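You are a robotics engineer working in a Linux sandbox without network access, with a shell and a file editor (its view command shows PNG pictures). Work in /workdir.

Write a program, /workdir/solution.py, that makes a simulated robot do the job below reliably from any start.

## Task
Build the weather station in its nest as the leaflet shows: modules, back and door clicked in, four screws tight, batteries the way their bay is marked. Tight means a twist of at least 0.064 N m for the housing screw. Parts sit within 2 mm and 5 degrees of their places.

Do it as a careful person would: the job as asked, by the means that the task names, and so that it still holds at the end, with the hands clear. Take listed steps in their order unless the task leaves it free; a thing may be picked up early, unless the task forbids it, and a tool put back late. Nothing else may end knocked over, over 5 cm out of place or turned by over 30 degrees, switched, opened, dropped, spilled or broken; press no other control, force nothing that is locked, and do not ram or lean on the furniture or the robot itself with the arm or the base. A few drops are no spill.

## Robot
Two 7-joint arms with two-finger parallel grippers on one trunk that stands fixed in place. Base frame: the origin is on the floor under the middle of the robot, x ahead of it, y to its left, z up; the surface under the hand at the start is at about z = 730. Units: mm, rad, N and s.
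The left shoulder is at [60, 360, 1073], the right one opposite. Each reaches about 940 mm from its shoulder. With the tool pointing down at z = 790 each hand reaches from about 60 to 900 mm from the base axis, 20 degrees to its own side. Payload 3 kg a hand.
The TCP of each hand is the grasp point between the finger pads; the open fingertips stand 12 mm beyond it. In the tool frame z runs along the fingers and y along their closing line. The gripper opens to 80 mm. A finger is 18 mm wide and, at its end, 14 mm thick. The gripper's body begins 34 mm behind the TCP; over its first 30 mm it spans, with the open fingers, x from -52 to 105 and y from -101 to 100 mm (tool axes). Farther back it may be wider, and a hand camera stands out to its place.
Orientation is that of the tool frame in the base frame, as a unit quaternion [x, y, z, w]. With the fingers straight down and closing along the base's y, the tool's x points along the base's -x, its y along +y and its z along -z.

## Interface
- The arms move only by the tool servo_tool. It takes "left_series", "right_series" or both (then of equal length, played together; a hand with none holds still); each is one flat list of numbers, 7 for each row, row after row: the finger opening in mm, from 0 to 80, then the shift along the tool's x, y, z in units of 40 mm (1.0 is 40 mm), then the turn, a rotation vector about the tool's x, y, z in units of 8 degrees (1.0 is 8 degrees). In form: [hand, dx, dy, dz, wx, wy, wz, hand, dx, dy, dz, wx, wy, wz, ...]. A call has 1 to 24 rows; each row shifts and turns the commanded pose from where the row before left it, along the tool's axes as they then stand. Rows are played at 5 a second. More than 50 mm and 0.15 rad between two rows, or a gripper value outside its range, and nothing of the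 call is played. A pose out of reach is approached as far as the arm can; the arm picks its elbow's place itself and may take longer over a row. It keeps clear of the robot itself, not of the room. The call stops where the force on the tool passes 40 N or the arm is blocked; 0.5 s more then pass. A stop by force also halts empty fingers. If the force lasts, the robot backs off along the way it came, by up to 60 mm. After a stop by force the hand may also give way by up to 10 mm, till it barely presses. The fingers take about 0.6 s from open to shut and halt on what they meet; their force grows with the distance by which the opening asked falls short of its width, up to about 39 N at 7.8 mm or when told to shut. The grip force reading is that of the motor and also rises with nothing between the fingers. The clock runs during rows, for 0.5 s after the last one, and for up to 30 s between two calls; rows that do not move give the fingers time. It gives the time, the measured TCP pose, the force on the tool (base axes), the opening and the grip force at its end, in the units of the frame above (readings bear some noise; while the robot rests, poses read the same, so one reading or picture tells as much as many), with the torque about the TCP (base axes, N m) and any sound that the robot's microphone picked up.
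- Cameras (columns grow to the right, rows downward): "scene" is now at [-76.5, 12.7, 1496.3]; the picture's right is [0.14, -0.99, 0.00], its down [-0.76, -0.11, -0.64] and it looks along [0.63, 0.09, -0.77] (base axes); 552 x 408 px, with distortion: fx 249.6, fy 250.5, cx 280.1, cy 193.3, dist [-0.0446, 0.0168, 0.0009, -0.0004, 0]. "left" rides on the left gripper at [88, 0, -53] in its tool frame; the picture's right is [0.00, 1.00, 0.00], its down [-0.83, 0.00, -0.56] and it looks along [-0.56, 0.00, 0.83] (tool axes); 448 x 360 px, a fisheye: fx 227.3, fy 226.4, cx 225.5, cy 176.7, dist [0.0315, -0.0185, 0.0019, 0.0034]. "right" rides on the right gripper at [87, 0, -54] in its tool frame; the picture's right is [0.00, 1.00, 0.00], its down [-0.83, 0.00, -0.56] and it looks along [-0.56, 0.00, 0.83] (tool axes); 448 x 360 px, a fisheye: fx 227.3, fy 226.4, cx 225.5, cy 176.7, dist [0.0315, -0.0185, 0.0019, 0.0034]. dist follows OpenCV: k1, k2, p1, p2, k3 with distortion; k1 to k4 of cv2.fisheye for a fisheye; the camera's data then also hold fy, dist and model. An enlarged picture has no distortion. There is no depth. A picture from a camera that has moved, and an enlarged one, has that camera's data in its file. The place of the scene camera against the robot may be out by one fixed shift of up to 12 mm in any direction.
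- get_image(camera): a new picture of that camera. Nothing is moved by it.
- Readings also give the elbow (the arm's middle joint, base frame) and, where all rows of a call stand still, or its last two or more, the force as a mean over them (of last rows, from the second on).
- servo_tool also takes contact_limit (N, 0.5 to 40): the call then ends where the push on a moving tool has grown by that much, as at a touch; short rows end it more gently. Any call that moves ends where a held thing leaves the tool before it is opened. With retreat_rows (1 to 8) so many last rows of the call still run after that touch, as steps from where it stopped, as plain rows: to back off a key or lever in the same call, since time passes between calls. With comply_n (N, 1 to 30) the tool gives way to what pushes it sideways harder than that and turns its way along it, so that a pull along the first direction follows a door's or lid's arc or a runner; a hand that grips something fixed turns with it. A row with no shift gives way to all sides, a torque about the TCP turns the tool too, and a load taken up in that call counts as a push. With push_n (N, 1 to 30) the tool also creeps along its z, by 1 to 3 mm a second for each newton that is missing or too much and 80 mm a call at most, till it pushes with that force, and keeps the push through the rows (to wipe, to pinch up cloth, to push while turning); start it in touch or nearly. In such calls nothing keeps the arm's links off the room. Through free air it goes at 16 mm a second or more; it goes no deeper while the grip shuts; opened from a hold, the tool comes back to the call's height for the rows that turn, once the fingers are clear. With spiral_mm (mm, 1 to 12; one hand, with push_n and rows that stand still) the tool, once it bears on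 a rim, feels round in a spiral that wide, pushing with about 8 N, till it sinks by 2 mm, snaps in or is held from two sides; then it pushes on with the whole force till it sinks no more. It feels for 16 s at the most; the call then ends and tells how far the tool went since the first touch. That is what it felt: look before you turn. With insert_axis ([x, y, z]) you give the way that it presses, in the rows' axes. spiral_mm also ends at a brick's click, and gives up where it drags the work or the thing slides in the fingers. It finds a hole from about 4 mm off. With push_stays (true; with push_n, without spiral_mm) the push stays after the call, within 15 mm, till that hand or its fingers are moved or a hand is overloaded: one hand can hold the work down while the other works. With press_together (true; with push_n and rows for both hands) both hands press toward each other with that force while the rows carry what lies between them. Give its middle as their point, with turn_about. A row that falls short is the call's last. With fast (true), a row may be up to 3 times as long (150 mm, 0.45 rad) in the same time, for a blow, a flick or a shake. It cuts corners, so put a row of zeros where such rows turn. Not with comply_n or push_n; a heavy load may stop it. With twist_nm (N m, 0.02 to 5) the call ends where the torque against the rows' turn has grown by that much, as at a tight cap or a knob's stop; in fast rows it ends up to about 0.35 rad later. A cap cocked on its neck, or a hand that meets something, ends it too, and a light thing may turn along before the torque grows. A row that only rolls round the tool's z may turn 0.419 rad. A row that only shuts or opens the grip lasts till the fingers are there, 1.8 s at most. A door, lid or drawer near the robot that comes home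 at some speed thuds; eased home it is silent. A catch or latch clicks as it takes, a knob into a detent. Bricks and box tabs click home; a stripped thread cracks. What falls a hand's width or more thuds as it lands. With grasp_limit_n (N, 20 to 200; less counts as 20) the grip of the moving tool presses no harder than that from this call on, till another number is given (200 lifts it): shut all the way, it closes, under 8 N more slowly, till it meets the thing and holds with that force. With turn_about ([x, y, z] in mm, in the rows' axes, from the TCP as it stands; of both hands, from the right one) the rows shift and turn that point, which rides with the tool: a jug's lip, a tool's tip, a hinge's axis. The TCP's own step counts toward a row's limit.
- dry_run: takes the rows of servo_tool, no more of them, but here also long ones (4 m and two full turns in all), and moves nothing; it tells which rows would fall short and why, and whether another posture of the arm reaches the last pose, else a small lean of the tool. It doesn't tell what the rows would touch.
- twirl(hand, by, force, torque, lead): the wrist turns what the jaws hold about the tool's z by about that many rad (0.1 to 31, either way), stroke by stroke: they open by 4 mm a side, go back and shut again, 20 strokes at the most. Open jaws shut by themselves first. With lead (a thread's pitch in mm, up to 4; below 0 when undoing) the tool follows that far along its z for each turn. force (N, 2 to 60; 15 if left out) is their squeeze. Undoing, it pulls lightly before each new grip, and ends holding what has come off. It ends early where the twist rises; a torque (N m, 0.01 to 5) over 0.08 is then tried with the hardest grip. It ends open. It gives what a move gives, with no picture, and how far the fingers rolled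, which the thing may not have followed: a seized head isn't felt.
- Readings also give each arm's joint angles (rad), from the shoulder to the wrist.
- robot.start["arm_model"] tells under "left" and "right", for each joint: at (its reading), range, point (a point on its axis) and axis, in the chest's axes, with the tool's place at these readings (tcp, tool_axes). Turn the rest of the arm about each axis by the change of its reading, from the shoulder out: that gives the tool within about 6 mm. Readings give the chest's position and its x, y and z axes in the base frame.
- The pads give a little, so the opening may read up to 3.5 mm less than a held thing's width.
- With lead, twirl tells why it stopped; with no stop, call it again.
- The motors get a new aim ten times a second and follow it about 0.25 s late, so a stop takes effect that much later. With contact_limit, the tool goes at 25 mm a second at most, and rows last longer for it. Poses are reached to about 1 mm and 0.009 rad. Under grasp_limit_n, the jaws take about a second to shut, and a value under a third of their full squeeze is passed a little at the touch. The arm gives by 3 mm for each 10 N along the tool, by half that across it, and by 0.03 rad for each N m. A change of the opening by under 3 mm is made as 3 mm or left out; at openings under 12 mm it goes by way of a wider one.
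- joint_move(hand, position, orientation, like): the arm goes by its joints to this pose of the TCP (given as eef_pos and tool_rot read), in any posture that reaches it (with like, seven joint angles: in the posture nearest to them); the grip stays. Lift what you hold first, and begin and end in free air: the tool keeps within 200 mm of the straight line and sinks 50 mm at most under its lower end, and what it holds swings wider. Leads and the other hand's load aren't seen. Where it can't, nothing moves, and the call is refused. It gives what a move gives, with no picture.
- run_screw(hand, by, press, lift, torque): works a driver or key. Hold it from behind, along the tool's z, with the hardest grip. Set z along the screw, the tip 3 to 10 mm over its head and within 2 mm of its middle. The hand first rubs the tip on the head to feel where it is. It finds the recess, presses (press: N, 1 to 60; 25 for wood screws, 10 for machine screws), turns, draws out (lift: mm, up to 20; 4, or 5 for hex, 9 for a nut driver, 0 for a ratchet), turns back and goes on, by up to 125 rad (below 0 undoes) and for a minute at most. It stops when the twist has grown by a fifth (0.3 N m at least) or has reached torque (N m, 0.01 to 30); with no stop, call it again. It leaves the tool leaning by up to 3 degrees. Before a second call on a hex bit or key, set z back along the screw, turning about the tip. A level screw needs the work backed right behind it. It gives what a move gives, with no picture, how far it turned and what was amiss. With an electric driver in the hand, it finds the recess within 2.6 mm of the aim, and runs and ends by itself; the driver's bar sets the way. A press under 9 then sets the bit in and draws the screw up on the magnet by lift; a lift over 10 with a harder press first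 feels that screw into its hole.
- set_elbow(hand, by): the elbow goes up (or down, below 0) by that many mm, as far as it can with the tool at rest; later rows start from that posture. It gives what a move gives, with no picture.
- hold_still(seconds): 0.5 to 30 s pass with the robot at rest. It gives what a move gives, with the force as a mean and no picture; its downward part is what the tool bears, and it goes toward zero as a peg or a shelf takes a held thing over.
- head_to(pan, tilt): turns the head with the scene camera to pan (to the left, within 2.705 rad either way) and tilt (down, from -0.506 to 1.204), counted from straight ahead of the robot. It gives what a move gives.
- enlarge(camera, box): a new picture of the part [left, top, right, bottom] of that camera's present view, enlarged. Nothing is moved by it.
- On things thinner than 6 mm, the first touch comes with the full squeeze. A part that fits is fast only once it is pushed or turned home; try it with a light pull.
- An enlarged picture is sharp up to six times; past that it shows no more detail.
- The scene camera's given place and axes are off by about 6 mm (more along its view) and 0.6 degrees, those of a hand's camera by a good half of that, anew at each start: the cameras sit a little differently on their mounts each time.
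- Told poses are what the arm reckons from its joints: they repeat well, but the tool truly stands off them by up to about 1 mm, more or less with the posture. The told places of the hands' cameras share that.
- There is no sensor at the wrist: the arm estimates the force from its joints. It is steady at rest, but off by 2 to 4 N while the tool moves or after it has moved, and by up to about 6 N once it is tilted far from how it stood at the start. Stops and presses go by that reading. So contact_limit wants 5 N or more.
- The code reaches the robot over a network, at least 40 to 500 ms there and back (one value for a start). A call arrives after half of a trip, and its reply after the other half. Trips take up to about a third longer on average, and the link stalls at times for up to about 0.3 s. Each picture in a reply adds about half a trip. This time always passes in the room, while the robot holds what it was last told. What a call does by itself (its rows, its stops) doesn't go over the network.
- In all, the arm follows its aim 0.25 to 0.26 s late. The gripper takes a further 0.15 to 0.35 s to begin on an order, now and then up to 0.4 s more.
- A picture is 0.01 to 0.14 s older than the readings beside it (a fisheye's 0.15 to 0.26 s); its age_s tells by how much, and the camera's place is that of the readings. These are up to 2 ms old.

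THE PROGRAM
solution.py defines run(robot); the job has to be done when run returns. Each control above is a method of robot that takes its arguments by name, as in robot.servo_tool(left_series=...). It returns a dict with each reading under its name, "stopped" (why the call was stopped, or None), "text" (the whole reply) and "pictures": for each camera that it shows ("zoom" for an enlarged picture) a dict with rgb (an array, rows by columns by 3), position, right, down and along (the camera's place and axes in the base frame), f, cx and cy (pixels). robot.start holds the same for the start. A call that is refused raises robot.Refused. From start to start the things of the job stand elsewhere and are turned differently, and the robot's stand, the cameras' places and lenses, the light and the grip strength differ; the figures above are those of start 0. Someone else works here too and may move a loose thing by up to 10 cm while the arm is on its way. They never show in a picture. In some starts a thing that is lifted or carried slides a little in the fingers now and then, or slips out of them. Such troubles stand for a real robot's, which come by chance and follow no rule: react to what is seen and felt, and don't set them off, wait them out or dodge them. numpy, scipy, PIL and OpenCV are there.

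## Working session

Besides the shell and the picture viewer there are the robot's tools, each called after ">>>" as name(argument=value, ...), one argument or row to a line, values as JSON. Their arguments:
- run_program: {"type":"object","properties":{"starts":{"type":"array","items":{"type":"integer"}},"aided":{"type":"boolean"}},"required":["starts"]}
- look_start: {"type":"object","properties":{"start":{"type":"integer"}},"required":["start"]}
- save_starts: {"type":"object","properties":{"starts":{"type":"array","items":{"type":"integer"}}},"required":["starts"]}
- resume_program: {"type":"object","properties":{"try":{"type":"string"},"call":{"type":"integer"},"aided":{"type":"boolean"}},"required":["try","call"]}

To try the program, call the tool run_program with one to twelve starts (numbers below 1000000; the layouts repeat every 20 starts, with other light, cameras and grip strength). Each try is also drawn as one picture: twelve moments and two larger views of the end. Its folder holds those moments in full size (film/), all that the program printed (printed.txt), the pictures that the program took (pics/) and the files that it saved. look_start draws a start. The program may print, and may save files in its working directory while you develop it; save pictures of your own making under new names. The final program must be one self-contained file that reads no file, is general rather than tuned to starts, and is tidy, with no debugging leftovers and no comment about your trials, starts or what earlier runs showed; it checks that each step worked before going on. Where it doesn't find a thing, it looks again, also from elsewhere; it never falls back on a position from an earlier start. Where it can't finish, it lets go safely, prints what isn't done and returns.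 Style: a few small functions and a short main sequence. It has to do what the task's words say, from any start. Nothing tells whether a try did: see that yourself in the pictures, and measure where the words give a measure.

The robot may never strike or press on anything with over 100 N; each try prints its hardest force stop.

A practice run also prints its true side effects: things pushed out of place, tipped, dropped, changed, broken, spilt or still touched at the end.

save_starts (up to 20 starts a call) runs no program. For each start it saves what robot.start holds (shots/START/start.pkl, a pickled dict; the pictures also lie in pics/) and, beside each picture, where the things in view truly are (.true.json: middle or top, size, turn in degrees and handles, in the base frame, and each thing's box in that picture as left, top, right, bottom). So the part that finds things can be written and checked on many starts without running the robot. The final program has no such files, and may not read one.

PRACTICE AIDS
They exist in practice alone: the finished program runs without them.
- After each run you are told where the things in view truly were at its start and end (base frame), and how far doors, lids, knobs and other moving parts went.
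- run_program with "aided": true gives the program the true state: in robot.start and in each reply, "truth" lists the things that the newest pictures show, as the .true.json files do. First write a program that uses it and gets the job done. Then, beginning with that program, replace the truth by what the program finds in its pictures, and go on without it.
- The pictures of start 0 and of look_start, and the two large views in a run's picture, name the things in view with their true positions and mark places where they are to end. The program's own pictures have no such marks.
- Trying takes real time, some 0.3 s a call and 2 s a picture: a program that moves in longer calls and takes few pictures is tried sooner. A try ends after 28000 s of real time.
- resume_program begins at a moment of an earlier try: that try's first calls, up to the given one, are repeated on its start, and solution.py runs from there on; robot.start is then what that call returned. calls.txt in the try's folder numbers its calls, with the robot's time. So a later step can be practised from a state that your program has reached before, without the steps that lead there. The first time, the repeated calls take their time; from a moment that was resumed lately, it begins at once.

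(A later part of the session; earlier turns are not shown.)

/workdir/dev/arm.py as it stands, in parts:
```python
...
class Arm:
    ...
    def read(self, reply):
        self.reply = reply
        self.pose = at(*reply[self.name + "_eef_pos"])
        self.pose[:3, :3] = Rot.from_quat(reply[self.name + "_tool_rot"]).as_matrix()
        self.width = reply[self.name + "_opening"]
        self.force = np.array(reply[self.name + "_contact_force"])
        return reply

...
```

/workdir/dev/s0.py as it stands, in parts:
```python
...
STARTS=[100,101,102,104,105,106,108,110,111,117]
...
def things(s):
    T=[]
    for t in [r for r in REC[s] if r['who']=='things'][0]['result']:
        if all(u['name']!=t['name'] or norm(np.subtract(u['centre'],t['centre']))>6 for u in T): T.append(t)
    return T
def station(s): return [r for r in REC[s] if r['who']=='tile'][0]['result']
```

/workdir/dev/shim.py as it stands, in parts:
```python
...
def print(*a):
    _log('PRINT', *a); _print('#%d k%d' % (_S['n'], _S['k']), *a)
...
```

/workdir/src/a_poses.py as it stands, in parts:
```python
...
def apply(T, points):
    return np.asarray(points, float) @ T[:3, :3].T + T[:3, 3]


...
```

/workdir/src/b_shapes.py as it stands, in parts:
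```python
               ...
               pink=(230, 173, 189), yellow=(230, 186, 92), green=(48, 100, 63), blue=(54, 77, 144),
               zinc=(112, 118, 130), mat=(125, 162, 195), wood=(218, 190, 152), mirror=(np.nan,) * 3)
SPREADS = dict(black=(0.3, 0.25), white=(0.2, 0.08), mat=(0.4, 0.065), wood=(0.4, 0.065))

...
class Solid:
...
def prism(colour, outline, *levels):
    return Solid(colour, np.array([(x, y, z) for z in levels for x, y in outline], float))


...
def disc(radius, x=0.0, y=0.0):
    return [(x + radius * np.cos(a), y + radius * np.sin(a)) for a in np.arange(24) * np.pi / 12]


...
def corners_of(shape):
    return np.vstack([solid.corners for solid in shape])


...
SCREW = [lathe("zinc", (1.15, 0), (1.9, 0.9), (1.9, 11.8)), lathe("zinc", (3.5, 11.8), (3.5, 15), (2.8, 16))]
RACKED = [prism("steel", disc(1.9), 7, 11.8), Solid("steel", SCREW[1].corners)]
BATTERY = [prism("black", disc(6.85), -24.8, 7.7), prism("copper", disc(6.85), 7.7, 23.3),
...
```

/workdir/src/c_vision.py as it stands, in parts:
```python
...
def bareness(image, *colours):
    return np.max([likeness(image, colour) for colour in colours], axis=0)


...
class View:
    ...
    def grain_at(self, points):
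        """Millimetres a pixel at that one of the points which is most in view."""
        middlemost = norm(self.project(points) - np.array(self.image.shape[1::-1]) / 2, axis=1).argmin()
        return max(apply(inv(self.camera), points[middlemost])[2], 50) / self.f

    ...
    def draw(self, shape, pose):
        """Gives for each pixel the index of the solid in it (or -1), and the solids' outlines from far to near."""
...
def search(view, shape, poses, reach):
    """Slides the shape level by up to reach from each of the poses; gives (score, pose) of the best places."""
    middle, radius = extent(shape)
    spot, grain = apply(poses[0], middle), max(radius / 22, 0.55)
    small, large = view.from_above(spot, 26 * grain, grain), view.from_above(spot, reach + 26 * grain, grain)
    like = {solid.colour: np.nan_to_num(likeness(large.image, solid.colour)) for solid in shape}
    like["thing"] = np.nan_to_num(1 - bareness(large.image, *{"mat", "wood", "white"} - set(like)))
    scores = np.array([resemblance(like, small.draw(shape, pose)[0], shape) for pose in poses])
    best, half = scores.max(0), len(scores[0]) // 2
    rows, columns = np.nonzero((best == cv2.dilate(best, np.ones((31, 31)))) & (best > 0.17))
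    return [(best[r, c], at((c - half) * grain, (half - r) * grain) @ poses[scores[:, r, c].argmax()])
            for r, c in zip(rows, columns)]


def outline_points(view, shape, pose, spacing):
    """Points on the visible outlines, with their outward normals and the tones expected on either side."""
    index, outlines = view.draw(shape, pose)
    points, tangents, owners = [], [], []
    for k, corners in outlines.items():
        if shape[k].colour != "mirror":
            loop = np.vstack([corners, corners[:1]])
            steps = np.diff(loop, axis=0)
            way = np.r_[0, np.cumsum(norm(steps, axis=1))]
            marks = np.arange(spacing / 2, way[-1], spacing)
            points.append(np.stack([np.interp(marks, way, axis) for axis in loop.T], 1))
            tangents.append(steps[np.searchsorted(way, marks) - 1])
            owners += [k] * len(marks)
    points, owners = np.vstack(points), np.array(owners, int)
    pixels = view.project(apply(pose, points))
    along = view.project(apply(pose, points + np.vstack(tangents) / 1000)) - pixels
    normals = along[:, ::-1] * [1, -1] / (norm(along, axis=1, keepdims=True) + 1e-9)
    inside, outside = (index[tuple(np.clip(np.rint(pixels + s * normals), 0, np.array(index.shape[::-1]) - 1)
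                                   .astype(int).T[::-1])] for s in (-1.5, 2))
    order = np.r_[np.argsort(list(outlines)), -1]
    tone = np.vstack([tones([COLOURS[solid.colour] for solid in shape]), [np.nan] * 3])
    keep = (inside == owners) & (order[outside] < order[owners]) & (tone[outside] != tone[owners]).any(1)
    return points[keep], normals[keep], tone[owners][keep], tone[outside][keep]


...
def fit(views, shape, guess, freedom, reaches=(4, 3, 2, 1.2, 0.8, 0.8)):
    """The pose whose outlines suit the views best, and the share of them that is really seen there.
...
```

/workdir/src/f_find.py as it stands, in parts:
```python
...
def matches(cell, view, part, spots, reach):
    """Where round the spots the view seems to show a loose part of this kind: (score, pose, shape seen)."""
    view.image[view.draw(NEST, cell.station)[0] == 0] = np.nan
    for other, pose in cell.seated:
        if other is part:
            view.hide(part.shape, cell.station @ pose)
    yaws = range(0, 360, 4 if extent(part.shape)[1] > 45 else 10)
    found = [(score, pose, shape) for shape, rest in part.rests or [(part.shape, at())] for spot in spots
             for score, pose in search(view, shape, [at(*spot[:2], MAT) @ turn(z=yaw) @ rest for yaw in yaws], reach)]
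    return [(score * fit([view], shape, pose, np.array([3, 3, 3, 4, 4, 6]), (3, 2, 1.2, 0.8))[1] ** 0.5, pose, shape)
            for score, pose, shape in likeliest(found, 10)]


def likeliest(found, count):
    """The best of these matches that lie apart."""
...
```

```bash
cd /workdir && cat src/h_job.py; cat dev/shim.py; cat build.py
```

```text
# ------------------------------------------------- the job

def free_hands(cell):
    """Lifts the hands from the work, and lays down whatever they hold."""
    for arm in cell.arms:
        if arm.load and not arm.holds():
            arm.cell.last_seen[arm.load.part.name] = arm.pose[:3, 3]
            arm.release()
        arm.rise()
    for arm in cell.arms:
        if arm.load and arm.load.part is driver:
            put_driver_back(arm)
        elif arm.load:
            set_down(arm, free_spots(cell, arm.load.part))


def put_driver_back(arm):
    way = arm.cell.driver_from
    arm.check_load()
    if arm.load.grip.role == "fit":
        hand_over(arm, way.grip)
        arm = arm.other
    lay(arm, way.pose @ inv(arm.load.pose))


def persist(cell, step, *arguments):
    """Does a step, and begins it anew when something goes wrong."""
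    for _ in range(8):
        try:
            return step(cell, *arguments)
        except Trouble as trouble:
            print(f"Trying again: {trouble}.")
            free_hands(cell)
    raise Lost("it went wrong again and again")


def mount(cell, seat):
    part, goal = seat.part, cell.station @ seat.base.pose @ seat.pose
    way = choose(cell, part, [goal])
    arm, yaw = way.placer, yaw_of(planned_tool(way.placer, way, goal))
    goal = locate(arm, seat, yaw)[0]
    fetch(way)
    clicks = cell.clicks
    insert(arm, goal)
    cell.last_seen[part.name] = goal[:3, 3]
    if part is screw:
        thread(arm, goal)
    if seat.press is not None and cell.clicks == clicks:
        click_home(arm, goal @ inv(seat.pose) @ seat.press)
    if not is_seated(arm, seat, yaw) or (seat.press is not None and cell.clicks == clicks):
        raise Trouble(f"the {part.name} is not home")
    cell.seated.append((part, seat.base.pose @ seat.pose))
    del cell.last_seen[part.name]


def tighten(cell, loose):
    """Tightens the loose screws that one hand reaches, and lays the driver back where it lay."""
    def over(seat):
        return cell.station @ seat.base.pose @ seat.pose @ at(z=16 + 5)

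    way = choose(cell, driver, [over(seat) for seat in loose])
    arm, cell.driver_from = way.placer, cell.driver_from or way
    fetch(way)
    for seat in [seat for seat in loose if arm.reaches(planned_tool(arm, way, over(seat)))]:
        for _ in range(4):
            locate(arm, seat, yaw_of(planned_tool(arm, way, over(seat))))
            arm.lower(bring_over(arm, over(seat)), 3)
            stopped = cell.call("run_screw", hand=arm.name, by=10, press=10, lift=4, torque=0.08)["stopped"]
            arm.rise()
            if "twist" in str(stopped):
                loose[:] = [other for other in loose if other is not seat]
                break
    put_driver_back(arm)


def battery_seats(cell):
    """Reads the bay's marks: the plus end of each cell goes where its picture is copper."""
    bay = cell.station @ IN_BACK.pose @ at(0, BAY_Y, 7)
    arm = min(cell.arms, key=lambda arm: arm.stretch(bay @ DOWN))
    hover(arm, bay[:3, 3], -90 * arm.side, 40, at(x=-75))
    view = arm.look(bay[:3, 3], 40)
    seats = []
    for x in BAY_X:
        ends = [apply(bay, [(x + dx, end * y, 0) for dx in range(-4, 5) for y in range(8, 20)]) for end in (-1, 1)]
        copper = [np.nanmean(view.sample(view.project(end)[None])[..., 2]) for end in ends]
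        if not abs(copper[0] - copper[1]) > 0.1:
            raise Trouble("the marks in the bay can't be read")
        pose = at(x, BAY_Y, 14.5) @ turn(z=180 * np.argmax(copper)) @ turn(x=90)
        seats.append(Seat(battery, IN_BACK, pose, hand_at((x - 2 * np.sign(x), BAY_Y, 21.5), 0)))
    return seats


def find_station(cell):
    persist(cell, get_bearings)


def fit_housing(cell):
    for seat in HOUSING_SEATS:
        persist(cell, mount, seat)


def fit_screws(cell):
    for seat in SCREW_SEATS:
        persist(cell, mount, seat)
    loose = list(SCREW_SEATS)
    for _ in range(3):
        if loose:
            persist(cell, tighten, loose)
    if loose:
        raise Lost(f"{len(loose)} screws are not tight")


def fit_batteries(cell):
    for seat in persist(cell, battery_seats) + [DOOR_SEAT]:
        persist(cell, mount, seat)


def run(robot):
    cell = Cell(robot)
    stages = [("finding the station", find_station), ("the inner parts and the back", fit_housing),
              ("the screws", fit_screws), ("the batteries and the door", fit_batteries)]
    try:
        while stages:
            stages[0][1](cell)
            stages.pop(0)
        print("The weather station is built.")
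    except (Trouble, Lost, robot.Refused) as reason:
        print(f"Stopped, because {reason}. Not done: {'; '.join(name for name, _ in stages)}.")
    try:
        free_hands(cell)
        cell.park()
    except (Trouble, robot.Refused) as reason:
        print(f"The hands are not parked, because {reason}.")


# ================= development shim (not part of the final program) =================
import time as _time, pickle as _pickle, traceback as _tb
np.set_printoptions(precision=1, suppress=True, linewidth=200)
_S = dict(n=0, t=0.0, truth=[], log=None, cell=None, k=0)
_NAMES = {id(v): k for k, v in globals().items() if k in
          'FRONT NEST GLASS BACKLIGHT SPEAKER BOARD PRESSURE RADIO KEYS BACK SCREW BATTERY DOOR DRIVER PADS'.split()}
_TRUE = dict(FRONT='front housing', NEST='front housing', GLASS='display glass', BACKLIGHT='backlight panel', SPEAKER='speaker', BOARD='main board', PRESSURE='pressure module',
             RADIO='radio module', KEYS='key block', BACK='back housing', SCREW='housing screw', BATTERY='copper battery', DOOR='battery door', DRIVER='screwdriver', PADS='--')
def _log(*a):
    if _S['log'] is None: _S['log'] = open('log.txt', 'w')
    _S['log'].write('#%d %.0fs ' % (_S['n'], _S['t']) + ' '.join(str(x) for x in a) + '\n'); _S['log'].flush()
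def _ps(T):
    l, y = lean_and_yaw(T); return '%s lean%s yaw%.1f' % (T[:3, 3], l[:2], y)
def _ts(T):
    l, y = lean_and_yaw(T @ DOWN); return '%s lean%s yaw%.0f' % (T[:3, 3], l[:2], y)
class _Robot:
    def __init__(s, r): s.r, s.Refused, s.start = r, r.Refused, r.start
    def __getattr__(s, name):
        def f(**k):
            _S['n'] += 1
            rep = getattr(s.r, name)(**k)
            _S['t'] = rep.get('time', _S['t'])
            if rep.get('truth') and rep.get('pictures'): _S['truth'] = rep['truth']
            extra = [l for l in rep['text'].split('\n') if not l.startswith(('left_', 'right_', 'time', 'chest', 'head'))]
            if name not in ('enlarge', 'get_image') and (name != 'servo_tool' or 'push_n' in k or any('joints allow' not in l and 'stops so far' not in l for l in extra)):
                h = k.get('hand') or ('left' if 'left_series' in k else 'right')
                _log('   ', name, h, k.get('push_n', ''), rep.get(h + '_eef_pos'), 'F', rep.get(h + '_contact_force'), ' | '.join(l for l in extra if 'joints allow' not in l)[:300])
            return rep
        return f
def _rgb(view):
    L, a, b = np.moveaxis(np.nan_to_num(view.image, nan=-1), -1, 0); rg = L + b / 3
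    return np.clip((np.exp(np.dstack([rg - b, rg - a / 2, rg + a / 2])) - .1) * 255, 0, 255).astype(np.uint8)
def _overlay(views, shape, pose, tag):
    ims = []
    for view in views:
        im = (255 * (_rgb(view) / 255.) ** .7).astype(np.uint8)
        for u in view.project(apply(pose, outline_points(view,shape,pose,4*view.grain_at(apply(pose,corners_of(shape))))[0])): cv2.circle(im, tuple(np.int32(u * 16)), 8, (0, 0, 255), -1, cv2.LINE_AA, 4)
        for u in find_edges(view, shape, pose, .8).found: cv2.circle(im, tuple(np.int32(u * 16)), 6, (0, 255, 0), -1, cv2.LINE_AA, 4)
        ims.append(cv2.resize(im, (int(im.shape[1] * 448 / im.shape[0]), 448)))
    cv2.imwrite('f%04d_%s.jpg' % (_S['n'], tag), np.hstack(ims), [cv2.IMWRITE_JPEG_QUALITY, 85])
def _truth(name, point):
    c = [t for t in _S['truth'] if _TRUE[name] in t['name'] and 'rest' not in t['name']]
    if not c: return ''
    t = min(c, key=lambda t: norm(np.array(t['centre']) - point))
    return 'TRUE d=%s yaw%s tilt%s' % (point - t['centre'], t['yaw'], t['tilt'])
def _wrap(name, post, owner=None):
    old = getattr(owner, name) if owner else globals()[name]
    def new(*a, **k):
        r = old(*a, **k)
        try: post(r, *a, **k)
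        except Exception: _log('shim error', _tb.format_exc()[-300:])
        return r
    if owner: setattr(owner, name, new)
    else: globals()[name] = new
import sys as _sys
def _keep(who, name, views, guess, r, more=None):
    with open('keep.pkl', 'ab') as f: _pickle.dump(dict(n=_S['n'], k=_S['k'], who=who, name=name, views=[dict(v.info, camera=v.camera) for v in views], guess=guess, result=r, more=more, truth=_S['truth']), f)
def _looked(v, cam, points, margin): v.info = dict(n=_S['n'], cam=cam.name, tool=cam.shift @ cam.carrier(), corr=cam.correction, shift=cam.shift, mount=cam.mount, w=_S['cell'].reply.get(cam.name + '_opening'))
_wrap('look', _looked, Camera)
_wrap('call', lambda r, cell, *a, **k: _S.update(cell=cell), Cell)
def _fit(r, views, shape, guess, freedom, **k):
    who = _sys._getframe(2).f_code.co_name; name = _NAMES[id(shape)]
    if who == 'identify': _S['views'] = views; _log('      try q%.2f' % r[1], _ps(r[0])); return
    m = middle_of(shape, r[0]); d = m - middle_of(shape, guess)
    if who == 'check_load':
        _log('  fit', who, name, 'q%.2f' % r[1], 'moved', d, rotvec(r[0] @ inv(guess)))
    else: _log('  fit', who, name, 'q%.2f' % r[1], 'moved', d, rotvec(r[0] @ inv(guess)), _ps(r[0]), _truth(name, m))
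    _overlay(views, shape, r[0], who + '_' + name)
    _keep(who, name, views, guess, r, freedom)
_wrap('fit', _fit)
def _ident(r, arm, part, guess, eye):
    name = _NAMES[id(part.shape)]; _keep('identify', name, _S['views'], guess, r, eye)
    _log('  identify', arm.name, name, 'q%.2f' % r[1], _ps(r[0]), _truth(name, middle_of(part.shape, r[0]))); _overlay(_S['views'], part.shape, r[0], 'identify_' + name)
_wrap('identify', _ident)
def _matches(r, cell, view, part, spot, reach):
    _keep('matches', _NAMES[id(part.shape)], [view], spot, r[:5])
    s = ' '.join('%.2f%s' % (sc, middle_of(part.shape, T)[:2].round()) for sc, T in r[:4])
    if _sys._getframe(2).f_code.co_name == 'find': _log('  hand matches', s)
    elif r and r[0][0] > .25: _log('     head matches', s)
_wrap('matches', _matches)
def _cal(r, nest, st):
    _log('calibrate', r[0][:3, 3], rotvec(r[0]).round(2).tolist(), _ps(r[1]), _truth('NEST', apply(r[1], (0, 0, 16))))
_wrap('feel_level', lambda r, *a: _log('level', r))
_wrap('calibrate', _cal)
_wrap('lower', lambda r, arm, goal, start, up=UP: _log('  lower', arm.name, 'left %.1f' % r, 'err', (arm.pose - goal)[:3, 3], rotvec(arm.pose @ inv(goal)), _ts(arm.pose), 'F', arm.cell.reply[arm.name + '_contact_force']), Arm)
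_wrap('close_on', lambda r, arm, part, grip, pose: _log('  gripped', arm.name, part.name, grip.role, 'w', arm.width, 'slip', arm.load.slip[:3, 3], rotvec(arm.load.slip)), Arm)
_wrap('check_load', lambda r, arm: _log('    slip', arm.load.slip[:3, 3], rotvec(arm.load.slip), 'w', arm.width, _truth(_NAMES[id(arm.load.part.shape)], middle_of(arm.load.part.shape, arm.pose @ arm.load.pose))), Arm)
_take, _mount, _Cell, _run, _persist = take, mount, Cell, run, persist
def take(way):
    _log(' TAKE', way.part.name, way.grip.role, way.arm.name, 'pitch', way.pitch, 'placer', way.placer and way.placer.name, 'twist %.0f stretch %.0f' % (way.arm.twist(way.tool), way.arm.stretch(way.tool)))
    return _take(way)
def mount(cell, seat):
    k = _S['k']
    if k < SKIP:
        cell.seated.append((seat.part, seat.base.pose @ seat.pose)); _S['k'] += 1; return
    if k >= STOP: raise Lost('dev stop')
    _log('MOUNT', k, seat.part.name, 'state', repr([T.round(6).tolist() for T in [cell.station] + [T for c in (cell.head, cell.arms[0].camera, cell.arms[1].camera) for T in (c.shift, c.correction, c.mount)]]))
    _mount(cell, seat); _S['k'] += 1
_seated = is_seated
def is_seated(*a):
    r = _seated(*a); _log('  SEATED', r); return r or KEEP
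_print = print
def print(*a):
    _log('PRINT', *a); _print('#%d k%d' % (_S['n'], _S['k']), *a)
if STATE:
    def get_bearings(cell):
        cell.station, *R = map(np.array, STATE)
        for k, c in enumerate((cell.head, cell.arms[0].camera, cell.arms[1].camera)): c.shift, c.correction, c.mount = R[3 * k:3 * k + 3]
def run(robot):
    t = _time.time()
    try: _run(_Robot(robot))
    except Exception: print(_tb.format_exc()[-900:])
    print('real %.0f s, cpu %.0f s, sim %.0f s' % (_time.time() - t, _time.process_time(), _S['t']))
"""build.py [dev [key=value ...]]"""
import glob, sys
text = "\n\n".join(open(f).read().rstrip("\n") + "\n" for f in sorted(glob.glob("/workdir/src/*.py")))
if len(sys.argv) > 1:
    o = dict(SKIP=0, STOP=99, KEEP=0, STATE=None, FROM=None, EXTRA=None)
    o.update(a.split("=", 1) for a in sys.argv[2:])
    if o["FROM"]:
        line = [l for l in open(f"/workdir/runs/{o['FROM']}/log.txt") if f" MOUNT {o['SKIP']} " in l][0]
        o["STATE"] = line.split(" state ")[1].strip(); print("resume at call", line.split()[0])
    text += "\n" + "".join(f"{k} = {o[k]}\n" for k in ("SKIP", "STOP", "KEEP", "STATE")) + open("/workdir/dev/shim.py").read()
    if o["EXTRA"]: text += open(o["EXTRA"]).read()
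open("/workdir/solution.py", "w").write(text)
compile(text, "solution.py", "exec"); print(len(text.splitlines()), "lines")
```

```bash
cd /workdir && cat dev/k.py dev/s0.py dev/s5.py dev/s6.py dev/s7.py dev/gather2.py; cat dev/lg.sh dev/ims.py; ls runs | tail -30
```

```text
from scipy.optimize import least_squares
import sys,glob,pickle,json,os
for _f in sorted(glob.glob('/workdir/src/[a-h]_*.py')): exec(compile(open(_f).read(),_f,'exec'))
np.set_printoptions(precision=2,suppress=True,linewidth=190)
def records(run):
    R=[]
    with open(f'/workdir/runs/{run}/keep.pkl','rb') as f:
        while True:
            try: R.append(pickle.load(f))
            except Exception: break
    calls=[int(l.split()[0]) for l in open(f'/workdir/runs/{run}/calls.txt') if 'enlarge' in l]
    pics=sorted(glob.glob(f'/workdir/runs/{run}/pics/*_zoom.png'),key=lambda p:int(os.path.basename(p).split('_')[0]))
    m=dict(zip(calls,pics))
    for r in R:
        r['run']=run
        for v in r['views']: v['file']=m.get(v['n'])
    return R
import functools
@functools.lru_cache(None)
def gain_of(run,cam):
    rgb=cv2.imread(sorted(glob.glob(f'{run}/pics/*_{cam}.png'),key=lambda p:int(os.path.basename(p).split('_')[0]))[-1])[...,::-1]
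    return COLOURS['mat']/np.median(np.vstack([rgb[likeness(tones(rgb),'mat')>.5],COLOURS['mat']]),axis=0)
def load(v,hide=True,corr=None):
    j=json.load(open(v['file'][:-3]+'json')); rgb=cv2.imread(v['file'])[...,::-1]
    rgb=rgb*gain_of(v['file'].split('/pics/')[0],v['cam'])
    view=View(tones(rgb),v['camera'] if corr is None else camera_of(j)@corr,j['f'],(j['cx'],j['cy']))
    view.told=v.get('shift',np.eye(4))@camera_of(j); view.tool=v['tool']; view.info=v
    if hide and v['cam']!='scene':
        c=view.camera; view.camera=view.told@(v['corr'] if corr is None else corr); view.hide(fingers(v['w']),v['tool']); view.camera=c
    return view
def rgb_of(view):
    L,a,b=np.moveaxis(np.nan_to_num(view.image,nan=-1),-1,0); rg=L+b/3
    return np.clip((np.exp(np.dstack([rg-b,rg-a/2,rg+a/2]))-.1)*255,0,255).astype(np.uint8)
def overlay(view,shape=None,pose=None,reach=.8,size=448,gamma=.7,text=''):
    im=(255*(rgb_of(view)/255.)**gamma).astype(np.uint8); k=size/im.shape[0]; im=cv2.resize(im,None,fx=k,fy=k,interpolation=cv2.INTER_CUBIC)
    if shape is not None:
        pts=outline_points(view,shape,pose,4*view.grain_at(apply(pose,corners_of(shape))))[0]
        for u in view.project(apply(pose,pts)): cv2.circle(im,tuple(np.int32(((u+.5)*k-.5)*16)),10,(0,0,255),-1,cv2.LINE_AA,4)
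        if reach:
            for u in find_edges(view,shape,pose,reach).found: cv2.circle(im,tuple(np.int32(((u+.5)*k-.5)*16)),8,(0,255,0),-1,cv2.LINE_AA,4)
    cv2.putText(im,text,(3,14),0,.45,(0,0,0),3); cv2.putText(im,text,(3,14),0,.45,(255,255,255),1)
    return im
def sheet(ims,cols,out='/workdir/dev/m.png'):
    h=max(i.shape[0] for i in ims); w=max(i.shape[1] for i in ims)
    ims=[np.pad(i,((0,h-i.shape[0]),(0,w-i.shape[1]),(0,0))) for i in ims]
    ims+= [ims[0]*0]*(-len(ims)%cols)
    cv2.imwrite(out,np.vstack([np.hstack(ims[i:i+cols]) for i in range(0,len(ims),cols)]))
def mk(e,D=np.eye(4),hide=True):
    p=e['pic']; v=View(tones(p['rgb']),camera_of(p)@D,p['f'],(p['cx'],p['cy']))
    if hide: v.hide(fingers(e['w']),e['pose'])
    return v
from k import *
STARTS=[100,101,102,104,105,106,108,110,111,117]
REC={s:records(f'050_start{s}') for s in STARTS}
NAMES=dict(GLASS=glass,BACKLIGHT=backlight,SPEAKER=speaker,BOARD=board,KEYS=keys,RADIO=radio,PRESSURE=pressure,BACK=back,SCREW=screw,BATTERY=battery,DOOR=door,DRIVER=driver)
TRUE=dict(GLASS='display glass',BACKLIGHT='backlight panel',SPEAKER='speaker',BOARD='main board',PRESSURE='pressure module',RADIO='radio module',KEYS='key block',BACK='back housing',SCREW='housing screw',BATTERY='copper battery',DOOR='battery door',DRIVER='screwdriver')
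def things(s):
    T=[]
    for t in [r for r in REC[s] if r['who']=='things'][0]['result']:
        if all(u['name']!=t['name'] or norm(np.subtract(u['centre'],t['centre']))>6 for u in T): T.append(t)
    return T
def station(s): return [r for r in REC[s] if r['who']=='tile'][0]['result']
from s0 import *
from multiprocessing import Pool
cv2.setNumThreads(1)
class C: seated=[]
def cands(a):
    s,name=a; part=NAMES[name]; big=extent(part.shape)[1]>45; st=station(s); out=[]; C.station=st
    true=[np.array(t['centre'][:2]) for t in things(s) if TRUE[name] in t['name']] or [st[:2,3]+[-150,-85]]
    for i,r in enumerate(REC[s]):
        if r['who']=='tile' and r['name']==(125 if big else 26) or r['who']=='over' and r['name']==name and any(norm(np.array(u['centre'])-r['guess'])<2 for u in r['truth']):
            v=load(r['views'][0]); g=r['guess']
            for sc,T,sh in matches(C,v,part,[g],115) if r['who']=='tile' else matches(C,v,part,patch(g,80,80).reshape(-1,3),42):
                c=middle_of(part.shape,T); d=[norm(c[:2]-t) for t in true]
                out.append(dict(s=s,i=i,kind=r['who'],sc=sc,q=1,T=T,racked=sh is RACKED,d=min(d),k=int(np.argmin(d)),rel=c[:2]-st[:2,3],own=norm(c[:2]-r['guess'][:2])<16))
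    return name,out
if __name__=='__main__':
    R={}
    for name,o in Pool(2).imap(cands,[(s,n) for n in sys.argv[1].split(',') for s in STARTS]): R.setdefault(name,[]).extend(o)
    for n in R: pickle.dump(R[n],open(f's5_{n}.pkl','wb'))
from s0 import *
name,kind=sys.argv[1:3]; R=pickle.load(open(f's5_{name}.pkl','rb')); part=NAMES[name]; ims=[]; rad=extent(part.shape)[1]
for s in eval(sys.argv[3]):
    M=sorted([m for m in R if m['s']==s and m['kind']==kind and (kind=='tile' or m['d']>12 or m['own'])],key=lambda m:-m['sc']); tr=[m for m in M[12:] if m['d']<12][:3]
    for m in (M[:12-len(tr)]+tr):
        v=load(REC[s][m['i']]['views'][0]).from_above(middle_of(part.shape,m['T']),rad*1.8,rad*1.8/50)
        im=overlay(v,size=110,gamma=1,text='%.2f q%.2f'%(m['sc'],m['q']))
        if m['d']<12: cv2.rectangle(im,(0,0),(109,109),(0,255,0),2)
        ims.append(im)
sheet(ims,12)
from s0 import *
for name in sys.argv[1].split(','):
    R=pickle.load(open(f's5_{name}.pkl','rb')); part=NAMES[name]; rad=extent(part.shape)[1]; tol=25 if rad>45 else 16 if rad>12 else 7
    for kind in ('tile','over'):
        o='%-9s %s'%(name,kind)
        for rn,f in dict(sc=lambda m:m['sc']).items():
            X=[]
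            for key in sorted({(m['s'],m['i'] if kind=='over' else 0) for m in R if m['kind']==kind}):
                M=[m for m in R if m['kind']==kind and m['s']==key[0] and (kind=='tile' or m['i']==key[1])]
                F=sorted([m for m in M if m['d']>rad+8],key=f)[::-1]; n=len([t for t in things(key[0]) if TRUE[name] in t['name']]) or 1
                groups=[[m for m in M if m['d']<tol and m['k']==k] for k in range(n)] if kind=='tile' else [[m for m in M if m['own'] and m['d']<tol]]
                for g in groups:
                    t=max(map(f,g),default=0); X.append((sum(f(m)>t for m in F),t/(f(F[0]) if F else .01),t,key[0],F[0]['rel'] if F else np.zeros(2)))
            if not X: continue
            w=min(X,key=lambda x:x[1]); o+=' | %s ranks%s r%.2f T%.2f'%(rn,sorted(int(x[0]) for x in X if x[0])[-12:],w[1],min(x[2] for x in X))
        print(o,w[3],w[4].round())
def _run(robot):
    cell = Cell(robot); persist(cell, get_bearings); cell.park()
    _log('MOUNT', 0, 'state', repr([T.round(6).tolist() for T in [cell.station] + [T for c in (cell.head, cell.arms[0].camera, cell.arms[1].camera) for T in (c.shift, c.correction, c.mount)]]))
    things = {}
    for margin in (26, 125):
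        for tile in [apply(cell.station, (x, y, -7)) for y in (0, -220, 220, -440, 440) for x in (-110, 110)]:
            v = cell.head.look(square(tile, 115 + margin), 0); _keep('tile', margin, [v], tile, cell.station)
            for t in _S['truth']: things[t['name'], tuple(np.round(np.array(t['centre']) / 3))] = t
    _keep('things', '', [], None, list(things.values()))
    parts = [glass, backlight, speaker, board, keys, radio, pressure, back, screw, battery, door, driver]
    todo = [(p, t) for p in parts for t in things.values() if _TRUE[_NAMES[id(p.shape)]] in t['name'] and 'rest' not in t['name']]
    todo.sort(key=lambda e: e[1]['centre'][1])
    for part, t in todo:
        spot = np.array(t['centre'], float); name = _NAMES[id(part.shape)]
        arm = min(cell.arms, key=lambda arm: norm(spot - arm.shoulder))
        try:
            hover(arm, spot, arm.bearing(at(*spot)), 90)
            _keep('over', name, [arm.look(square(spot, 115 + extent(part.shape)[1]), 0)], spot, t)
            if extent(part.shape)[1] < 45:
                _keep('close', name, close_views(arm, part.shape, at(*spot - extent(part.shape)[0]), arm.bearing(at(*spot))), spot, t)
            elif part is driver:
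                _keep('close', name, close_views(arm, part.shape, at(*spot) @ turn(z=t['yaw'] + 90) @ turn(x=90) @ at(z=-102), arm.bearing(at(*spot))), spot, t)
        except Trouble as e: print(name, e)
    cell.park()
#!/bin/bash
# lg.sh RUN FROM TO : log lines between two call numbers
grep -v "try q\|head matches" /workdir/runs/$1/log.txt | sed 's/ state .*//' | awk -v a=${2:-0} -v b=${3:-99999} '{n=substr($1,2)+0; if(n>=a&&n<=b)print}' | cut -c1-${4:-200}
import cv2,sys,glob,numpy as np
run=sys.argv[1]; I=[]
for p in sys.argv[2:]:
    if p.startswith('s='): sc=float(p[2:]); continue
    for f in sorted(glob.glob(f'/workdir/runs/{run}/'+(p if '.' in p else f'f{int(p):04d}_*.jpg'))): I.append(cv2.imread(f)); print(f.split('/')[-1])
W=1792; rows=[[]]
for i in I:
    if sum(j.shape[1] for j in rows[-1])+i.shape[1]>W and rows[-1]: rows.append([])
    rows[-1].append(i)
R=[]
for r in rows:
    h=max(i.shape[0] for i in r); R.append(np.hstack([np.pad(i,((0,h-i.shape[0]),(0,0),(0,0))) for i in r]))
w=max(i.shape[1] for i in R); im=np.vstack([np.pad(i,((0,0),(0,w-i.shape[1]),(0,0))) for i in R])
sc=globals().get('sc',.75); cv2.imwrite('/workdir/dev/m.png',cv2.resize(im,None,fx=sc,fy=sc,interpolation=cv2.INTER_AREA))
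039_start0
040_start0
041_start4
042_start0
043_start0
044_start0
044_start4
045_start0
045_start13
045_start21
045_start4
045_start6
045_start8
046_start0
046_start13
046_start4
046_start8
047_start13
048_start13
049_start13
050_start100
050_start101
050_start102
050_start104
050_start105
050_start106
050_start108
050_start110
050_start111
050_start117
```

View /workdir/start0/pics/000_scene.png

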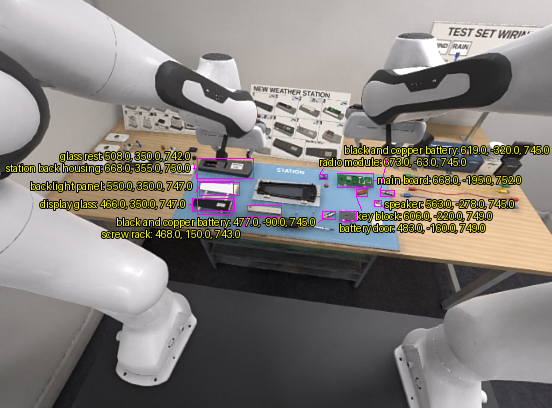

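```bash
cd /workdir/dev && time python3 s5.py SCREW && python3 s7.py SCREW && python3 s6.py SCREW tile "[100,101,102,104,105,106]" && cp m.png m1.png && python3 s6.py SCREW over "[100,101,102,104,105,106]" && python3 -c "
import cv2,numpy as np
cv2.imwrite('m.png',np.vstack([cv2.imread('m1.png'),cv2.imread('m.png')]))"
```

```text
SCREW     tile | sc ranks[5, 7, 10, 12, 19, 93, 94, 95, 95, 95, 95, 97] r0.00 T0.00 101 [-94.   1.]
SCREW     over | sc ranks[2, 2, 2, 2, 3, 3, 3, 4, 5, 6, 7, 7] r0.00 T0.00 102 [-112.   52.]
real	0m48.042s
user	1m31.083s
sys	0m3.442s
```

View /workdir/dev/m.png

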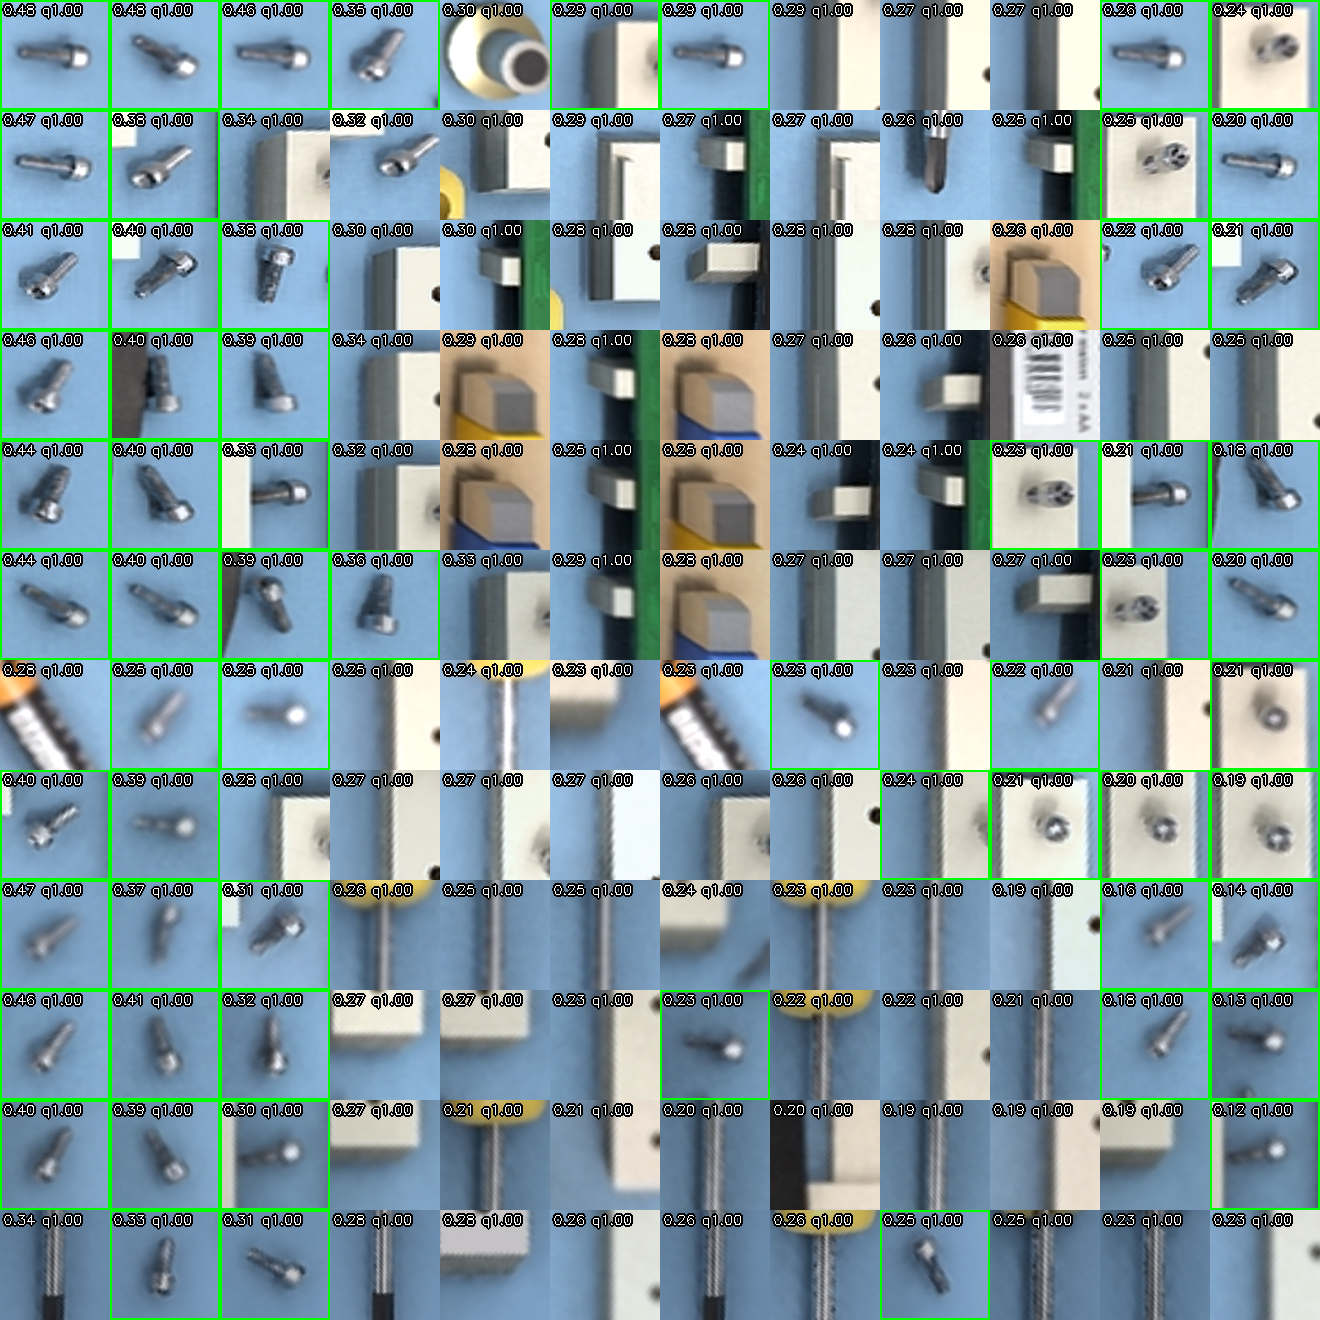

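```bash
cd /workdir && python3 - <<'E'
import re
def sub(f,a,b,n=1):
    s=open(f).read(); assert s.count(a)>=1,(f,a); open(f,'w').write(s.replace(a,b) if n==0 else s.replace(a,b,n))
sub('src/b_shapes.py','''zinc=(112, 118, 130), mat=(125, 162, 195), wood=(218, 190, 152), mirror=(np.nan,) * 3)
SPREADS = dict(black=(0.3, 0.25), white=(0.2, 0.08), mat=(0.4, 0.065), wood=(0.4, 0.065))''',
'''zinc=(112, 118, 130), nickel=(125, 123, 120), cream=(216, 212, 200), mat=(125, 162, 195),
               wood=(218, 190, 152), mirror=(np.nan,) * 3)
SPREADS = dict(black=(0.3, 0.25), white=(0.2, 0.08), nickel=(0.22, 0.1), cream=(0.16, 0.08), mat=(0.4, 0.065),
               wood=(0.4, 0.065))
BENCH = "mat", "wood", "cream"''')
sub('src/b_shapes.py','''RACKED = [prism("steel", disc(1.9), 7, 11.8), Solid("steel", SCREW[1].corners)]''','''RACKED = [prism("nickel", disc(1.9), 7, 11.8), Solid("nickel", SCREW[1].corners)]''')
sub('src/c_vision.py','''*{"mat", "wood", "white"} - set(like)))''','''*BENCH[:2 if "white" in like else 3]))''')
sub('src/c_vision.py','''def outline_points(''','''def aloneness(view, shape, pose):
    """The share of bare bench in a band 2 to 4 mm outside the shape."""
    outside = (view.draw(shape, pose)[0] < 0).astype(np.uint8)
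    gap = cv2.distanceTransform(outside, cv2.DIST_L2, 3) * view.grain_at(apply(pose, corners_of(shape)))
    return 1 - (bareness(view.image[abs(gap - 3) < 1], *BENCH) < 0.3).sum() / max((abs(gap - 3) < 1).sum(), 1)


def outline_points(''')
sub('src/f_find.py','''    return [(score * fit([view], shape, pose, np.array([3, 3, 3, 4, 4, 6]), (3, 2, 1.2, 0.8))[1] ** 0.5, pose, shape)
            for score, pose, shape in likeliest(found, 10)]''','''    return [((score, fit([view], shape, pose, np.array([3, 3, 3, 4, 4, 6]), (3, 2, 1.2, 0.8))[1], aloneness(view, shape, pose)), pose, shape)
            for score, pose, shape in likeliest(found, 12)]''')
sub('dev/s5.py','sc=sc,q=1,','sc=sc[0],q=sc[1],al=sc[2],')
sub('dev/s7.py',"dict(sc=lambda m:m['sc'])","dict(a0=lambda m:m['sc']*m['q']**.5,a2=lambda m:m['sc']*m['q']**.5*(.15+m['al']**2),a4=lambda m:m['sc']*m['q']**.5*(.15+m['al']**4))")
sub('dev/s7.py',"[-12:]","[-8:]")
sub('dev/s6.py',"key=lambda m:-m['sc']","key=lambda m:-m['sc']*m['q']**.5*(.15+m['al']**4)")
sub('dev/s6.py',"'%.2f q%.2f'%(m['sc'],m['q'])","'%.0f q%.0f a%.0f'%(100*m['sc'],100*m['q'],100*m['al'])")
E
cd dev && time python3 s5.py SCREW && python3 s7.py SCREW && python3 s6.py SCREW tile "[100,101,102,104,105,106,108,110,111,117]"; python3 -c "
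from s0 import *
for s in STARTS: print(s,[(np.array(t['centre'])-station(s)[:3,3]).round().astype(int).tolist() for t in things(s) if 'housing screw' in t['name']])"
```

```text
SCREW     tile | a0 ranks[1, 9, 112] r0.00 T0.00 | a2 ranks[2, 16, 112] r0.00 T0.00 | a4 ranks[13, 31, 112] r0.00 T0.00 106 [-12. 133.]
SCREW     over | a0 ranks[1, 1, 1, 1, 1, 3] r0.85 T0.22 | a2 ranks[] r1.04 T0.20 | a4 ranks[1] r1.00 T0.15 105 [-84. 118.]
100 [[-100, 126, 5], [-107, -95, -4], [-97, -47, -4], [-84, -109, -4]]
101 [[-101, 125, 5], [-101, 91, 5], [-86, -82, -4], [-74, 6, -4]]
102 [[-82, -75, -4], [-100, 92, 5], [-76, 6, -4], [-107, -77, -4]]
104 [[-93, -94, -4], [-112, -8, -4], [-97, -60, -4], [-114, -30, -4]]
105 [[-100, 126, 5], [-110, -71, -4], [-104, -33, -4], [-76, 71, -4]]
106 [[-100, 126, 5], [-109, -121, -4], [-83, -111, -4], [-111, -45, -4]]
108 [[-100, 126, 5], [-86, -20, -4], [-100, 58, 5], [-100, 24, 5]]
110 [[-100, 126, 5], [-90, -121, -4], [-100, 58, 5], [-79, -28, -4]]
111 [[-83, -58, -4], [-100, 92, 5], [-75, 8, -4], [-101, -23, -4]]
117 [[-102, -71, -4], [-74, 82, -4], [-100, 58, 5], [-80, -66, -4]]
real	0m52.355s
user	1m39.539s
sys	0m3.949s
```

View /workdir/dev/m.png

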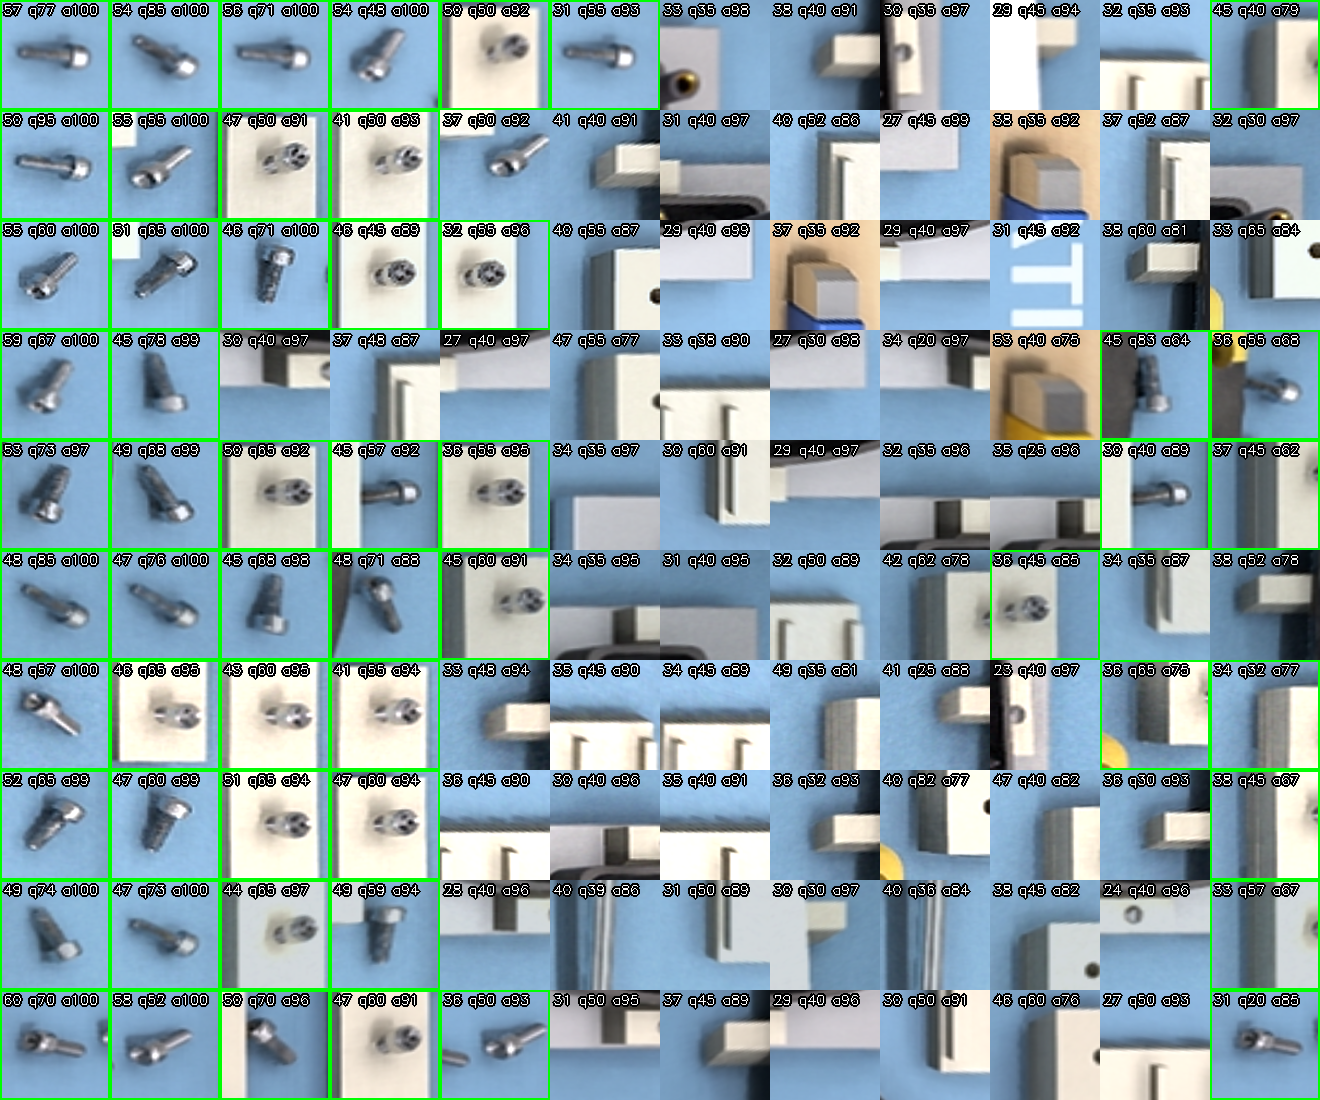

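```bash
cd /workdir/dev && sed -i "s/,a4=lambda m:m\['sc'\]\*m\['q'\]\*\*.5\*(.15+m\['al'\]\*\*4))/,a1=lambda m:m['sc']*m['q']**.5*m['al'])/" s7.py && time python3 s5.py GLASS,BACKLIGHT,SPEAKER,BOARD,KEYS,RADIO,PRESSURE,BACK,BATTERY,DOOR,DRIVER && python3 s7.py SCREW,GLASS,BACKLIGHT,SPEAKER,BOARD,KEYS,RADIO,PRESSURE,BACK,BATTERY,DOOR,DRIVER
```

```text
SCREW     tile | a0 ranks[1, 9, 112] r0.00 T0.00 | a2 ranks[2, 16, 112] r0.00 T0.00 | a1 ranks[1, 9, 111] r0.00 T0.00 106 [-136.  320.]
SCREW     over | a0 ranks[1, 1, 1, 1, 1, 3] r0.85 T0.22 | a2 ranks[] r1.04 T0.20 | a1 ranks[1] r0.96 T0.20 104 [-93.  11.]
GLASS     tile | a0 ranks[] r2.53 T0.56 | a2 ranks[] r1.04 T0.16 | a1 ranks[] r1.37 T0.20 105 [ 66. 389.]
GLASS     over | a0 ranks[] r4.48 T0.53 | a2 ranks[] r1.50 T0.12 | a1 ranks[] r1.73 T0.15 105 [ 18. 329.]
BACKLIGHT tile | a0 ranks[] r1.95 T0.51 | a2 ranks[] r1.21 T0.27 | a1 ranks[] r1.48 T0.31 105 [-99.  80.]
BACKLIGHT over | a0 ranks[] r4.22 T0.58 | a2 ranks[] r2.80 T0.19 | a1 ranks[] r3.25 T0.25 111 [ 73. 395.]
SPEAKER   tile | a0 ranks[] r2.54 T0.32 | a2 ranks[] r3.22 T0.37 | a1 ranks[] r2.92 T0.32 100 [-41. 307.]
SPEAKER   over | a0 ranks[] r2.80 T0.24 | a2 ranks[] r3.87 T0.25 | a1 ranks[] r3.39 T0.22 108 [  41. -294.]
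BOARD     tile | a0 ranks[] r3.16 T0.33 | a2 ranks[] r1.48 T0.12 | a1 ranks[] r2.06 T0.16 101 [-107.  106.]
BOARD     over | a0 ranks[] r3.09 T0.32 | a2 ranks[] r2.67 T0.16 | a1 ranks[] r2.82 T0.19 102 [ 215. -222.]
KEYS      tile | a0 ranks[] r3.41 T0.58 | a2 ranks[] r3.62 T0.61 | a1 ranks[] r3.55 T0.55 117 [-151. -380.]
KEYS      over | a0 ranks[] r2.22 T0.50 | a2 ranks[] r2.47 T0.33 | a1 ranks[] r2.38 T0.37 105 [ -37. -251.]
RADIO     tile | a0 ranks[] r1.64 T0.38 | a2 ranks[] r1.96 T0.36 | a1 ranks[] r1.83 T0.35 106 [  51. -466.]
RADIO     over | a0 ranks[] r1.91 T0.27 | a2 ranks[] r2.61 T0.27 | a1 ranks[] r2.61 T0.27 111 [ -80. -174.]
PRESSURE  tile | a0 ranks[5, 20, 30, 88, 93] r0.00 T0.00 | a2 ranks[1, 2, 88, 93] r0.00 T0.00 | a1 ranks[1, 1, 87, 91] r0.00 T0.00 102 [148. 440.]
PRESSURE  over | a0 ranks[] r1.59 T0.32 | a2 ranks[] r2.85 T0.29 | a1 ranks[] r2.50 T0.30 100 [  31. -276.]
BACK      tile | a0 ranks[] r3.55 T0.56 | a2 ranks[] r2.21 T0.36 | a1 ranks[] r2.70 T0.40 106 [5. 0.]
BACK      over | a0 ranks[] r3.66 T0.44 | a2 ranks[] r3.52 T0.15 | a1 ranks[] r3.57 T0.19 106 [219. 216.]
BATTERY   tile | a0 ranks[6] r0.68 T0.21 | a2 ranks[1] r0.90 T0.16 | a1 ranks[1] r0.82 T0.16 100 [199. 474.]
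BATTERY   over | a0 ranks[] r1.15 T0.30 | a2 ranks[] r1.03 T0.18 | a1 ranks[] r1.22 T0.21 106 [ -17. -330.]
DOOR      tile | a0 ranks[] r1.56 T0.62 | a2 ranks[] r1.48 T0.40 | a1 ranks[] r1.85 T0.44 108 [-94. 110.]
DOOR      over | a0 ranks[] r3.61 T0.60 | a2 ranks[] r2.28 T0.43 | a1 ranks[] r2.82 T0.45 108 [ -13. -256.]
DRIVER    tile | a0 ranks[] r2.90 T0.36 | a2 ranks[] r1.94 T0.15 | a1 ranks[] r2.28 T0.19 102 [ -87. -285.]
DRIVER    over 102 [ -87. -285.]
real	3m20.250s
user	6m30.792s
sys	0m5.772s
```

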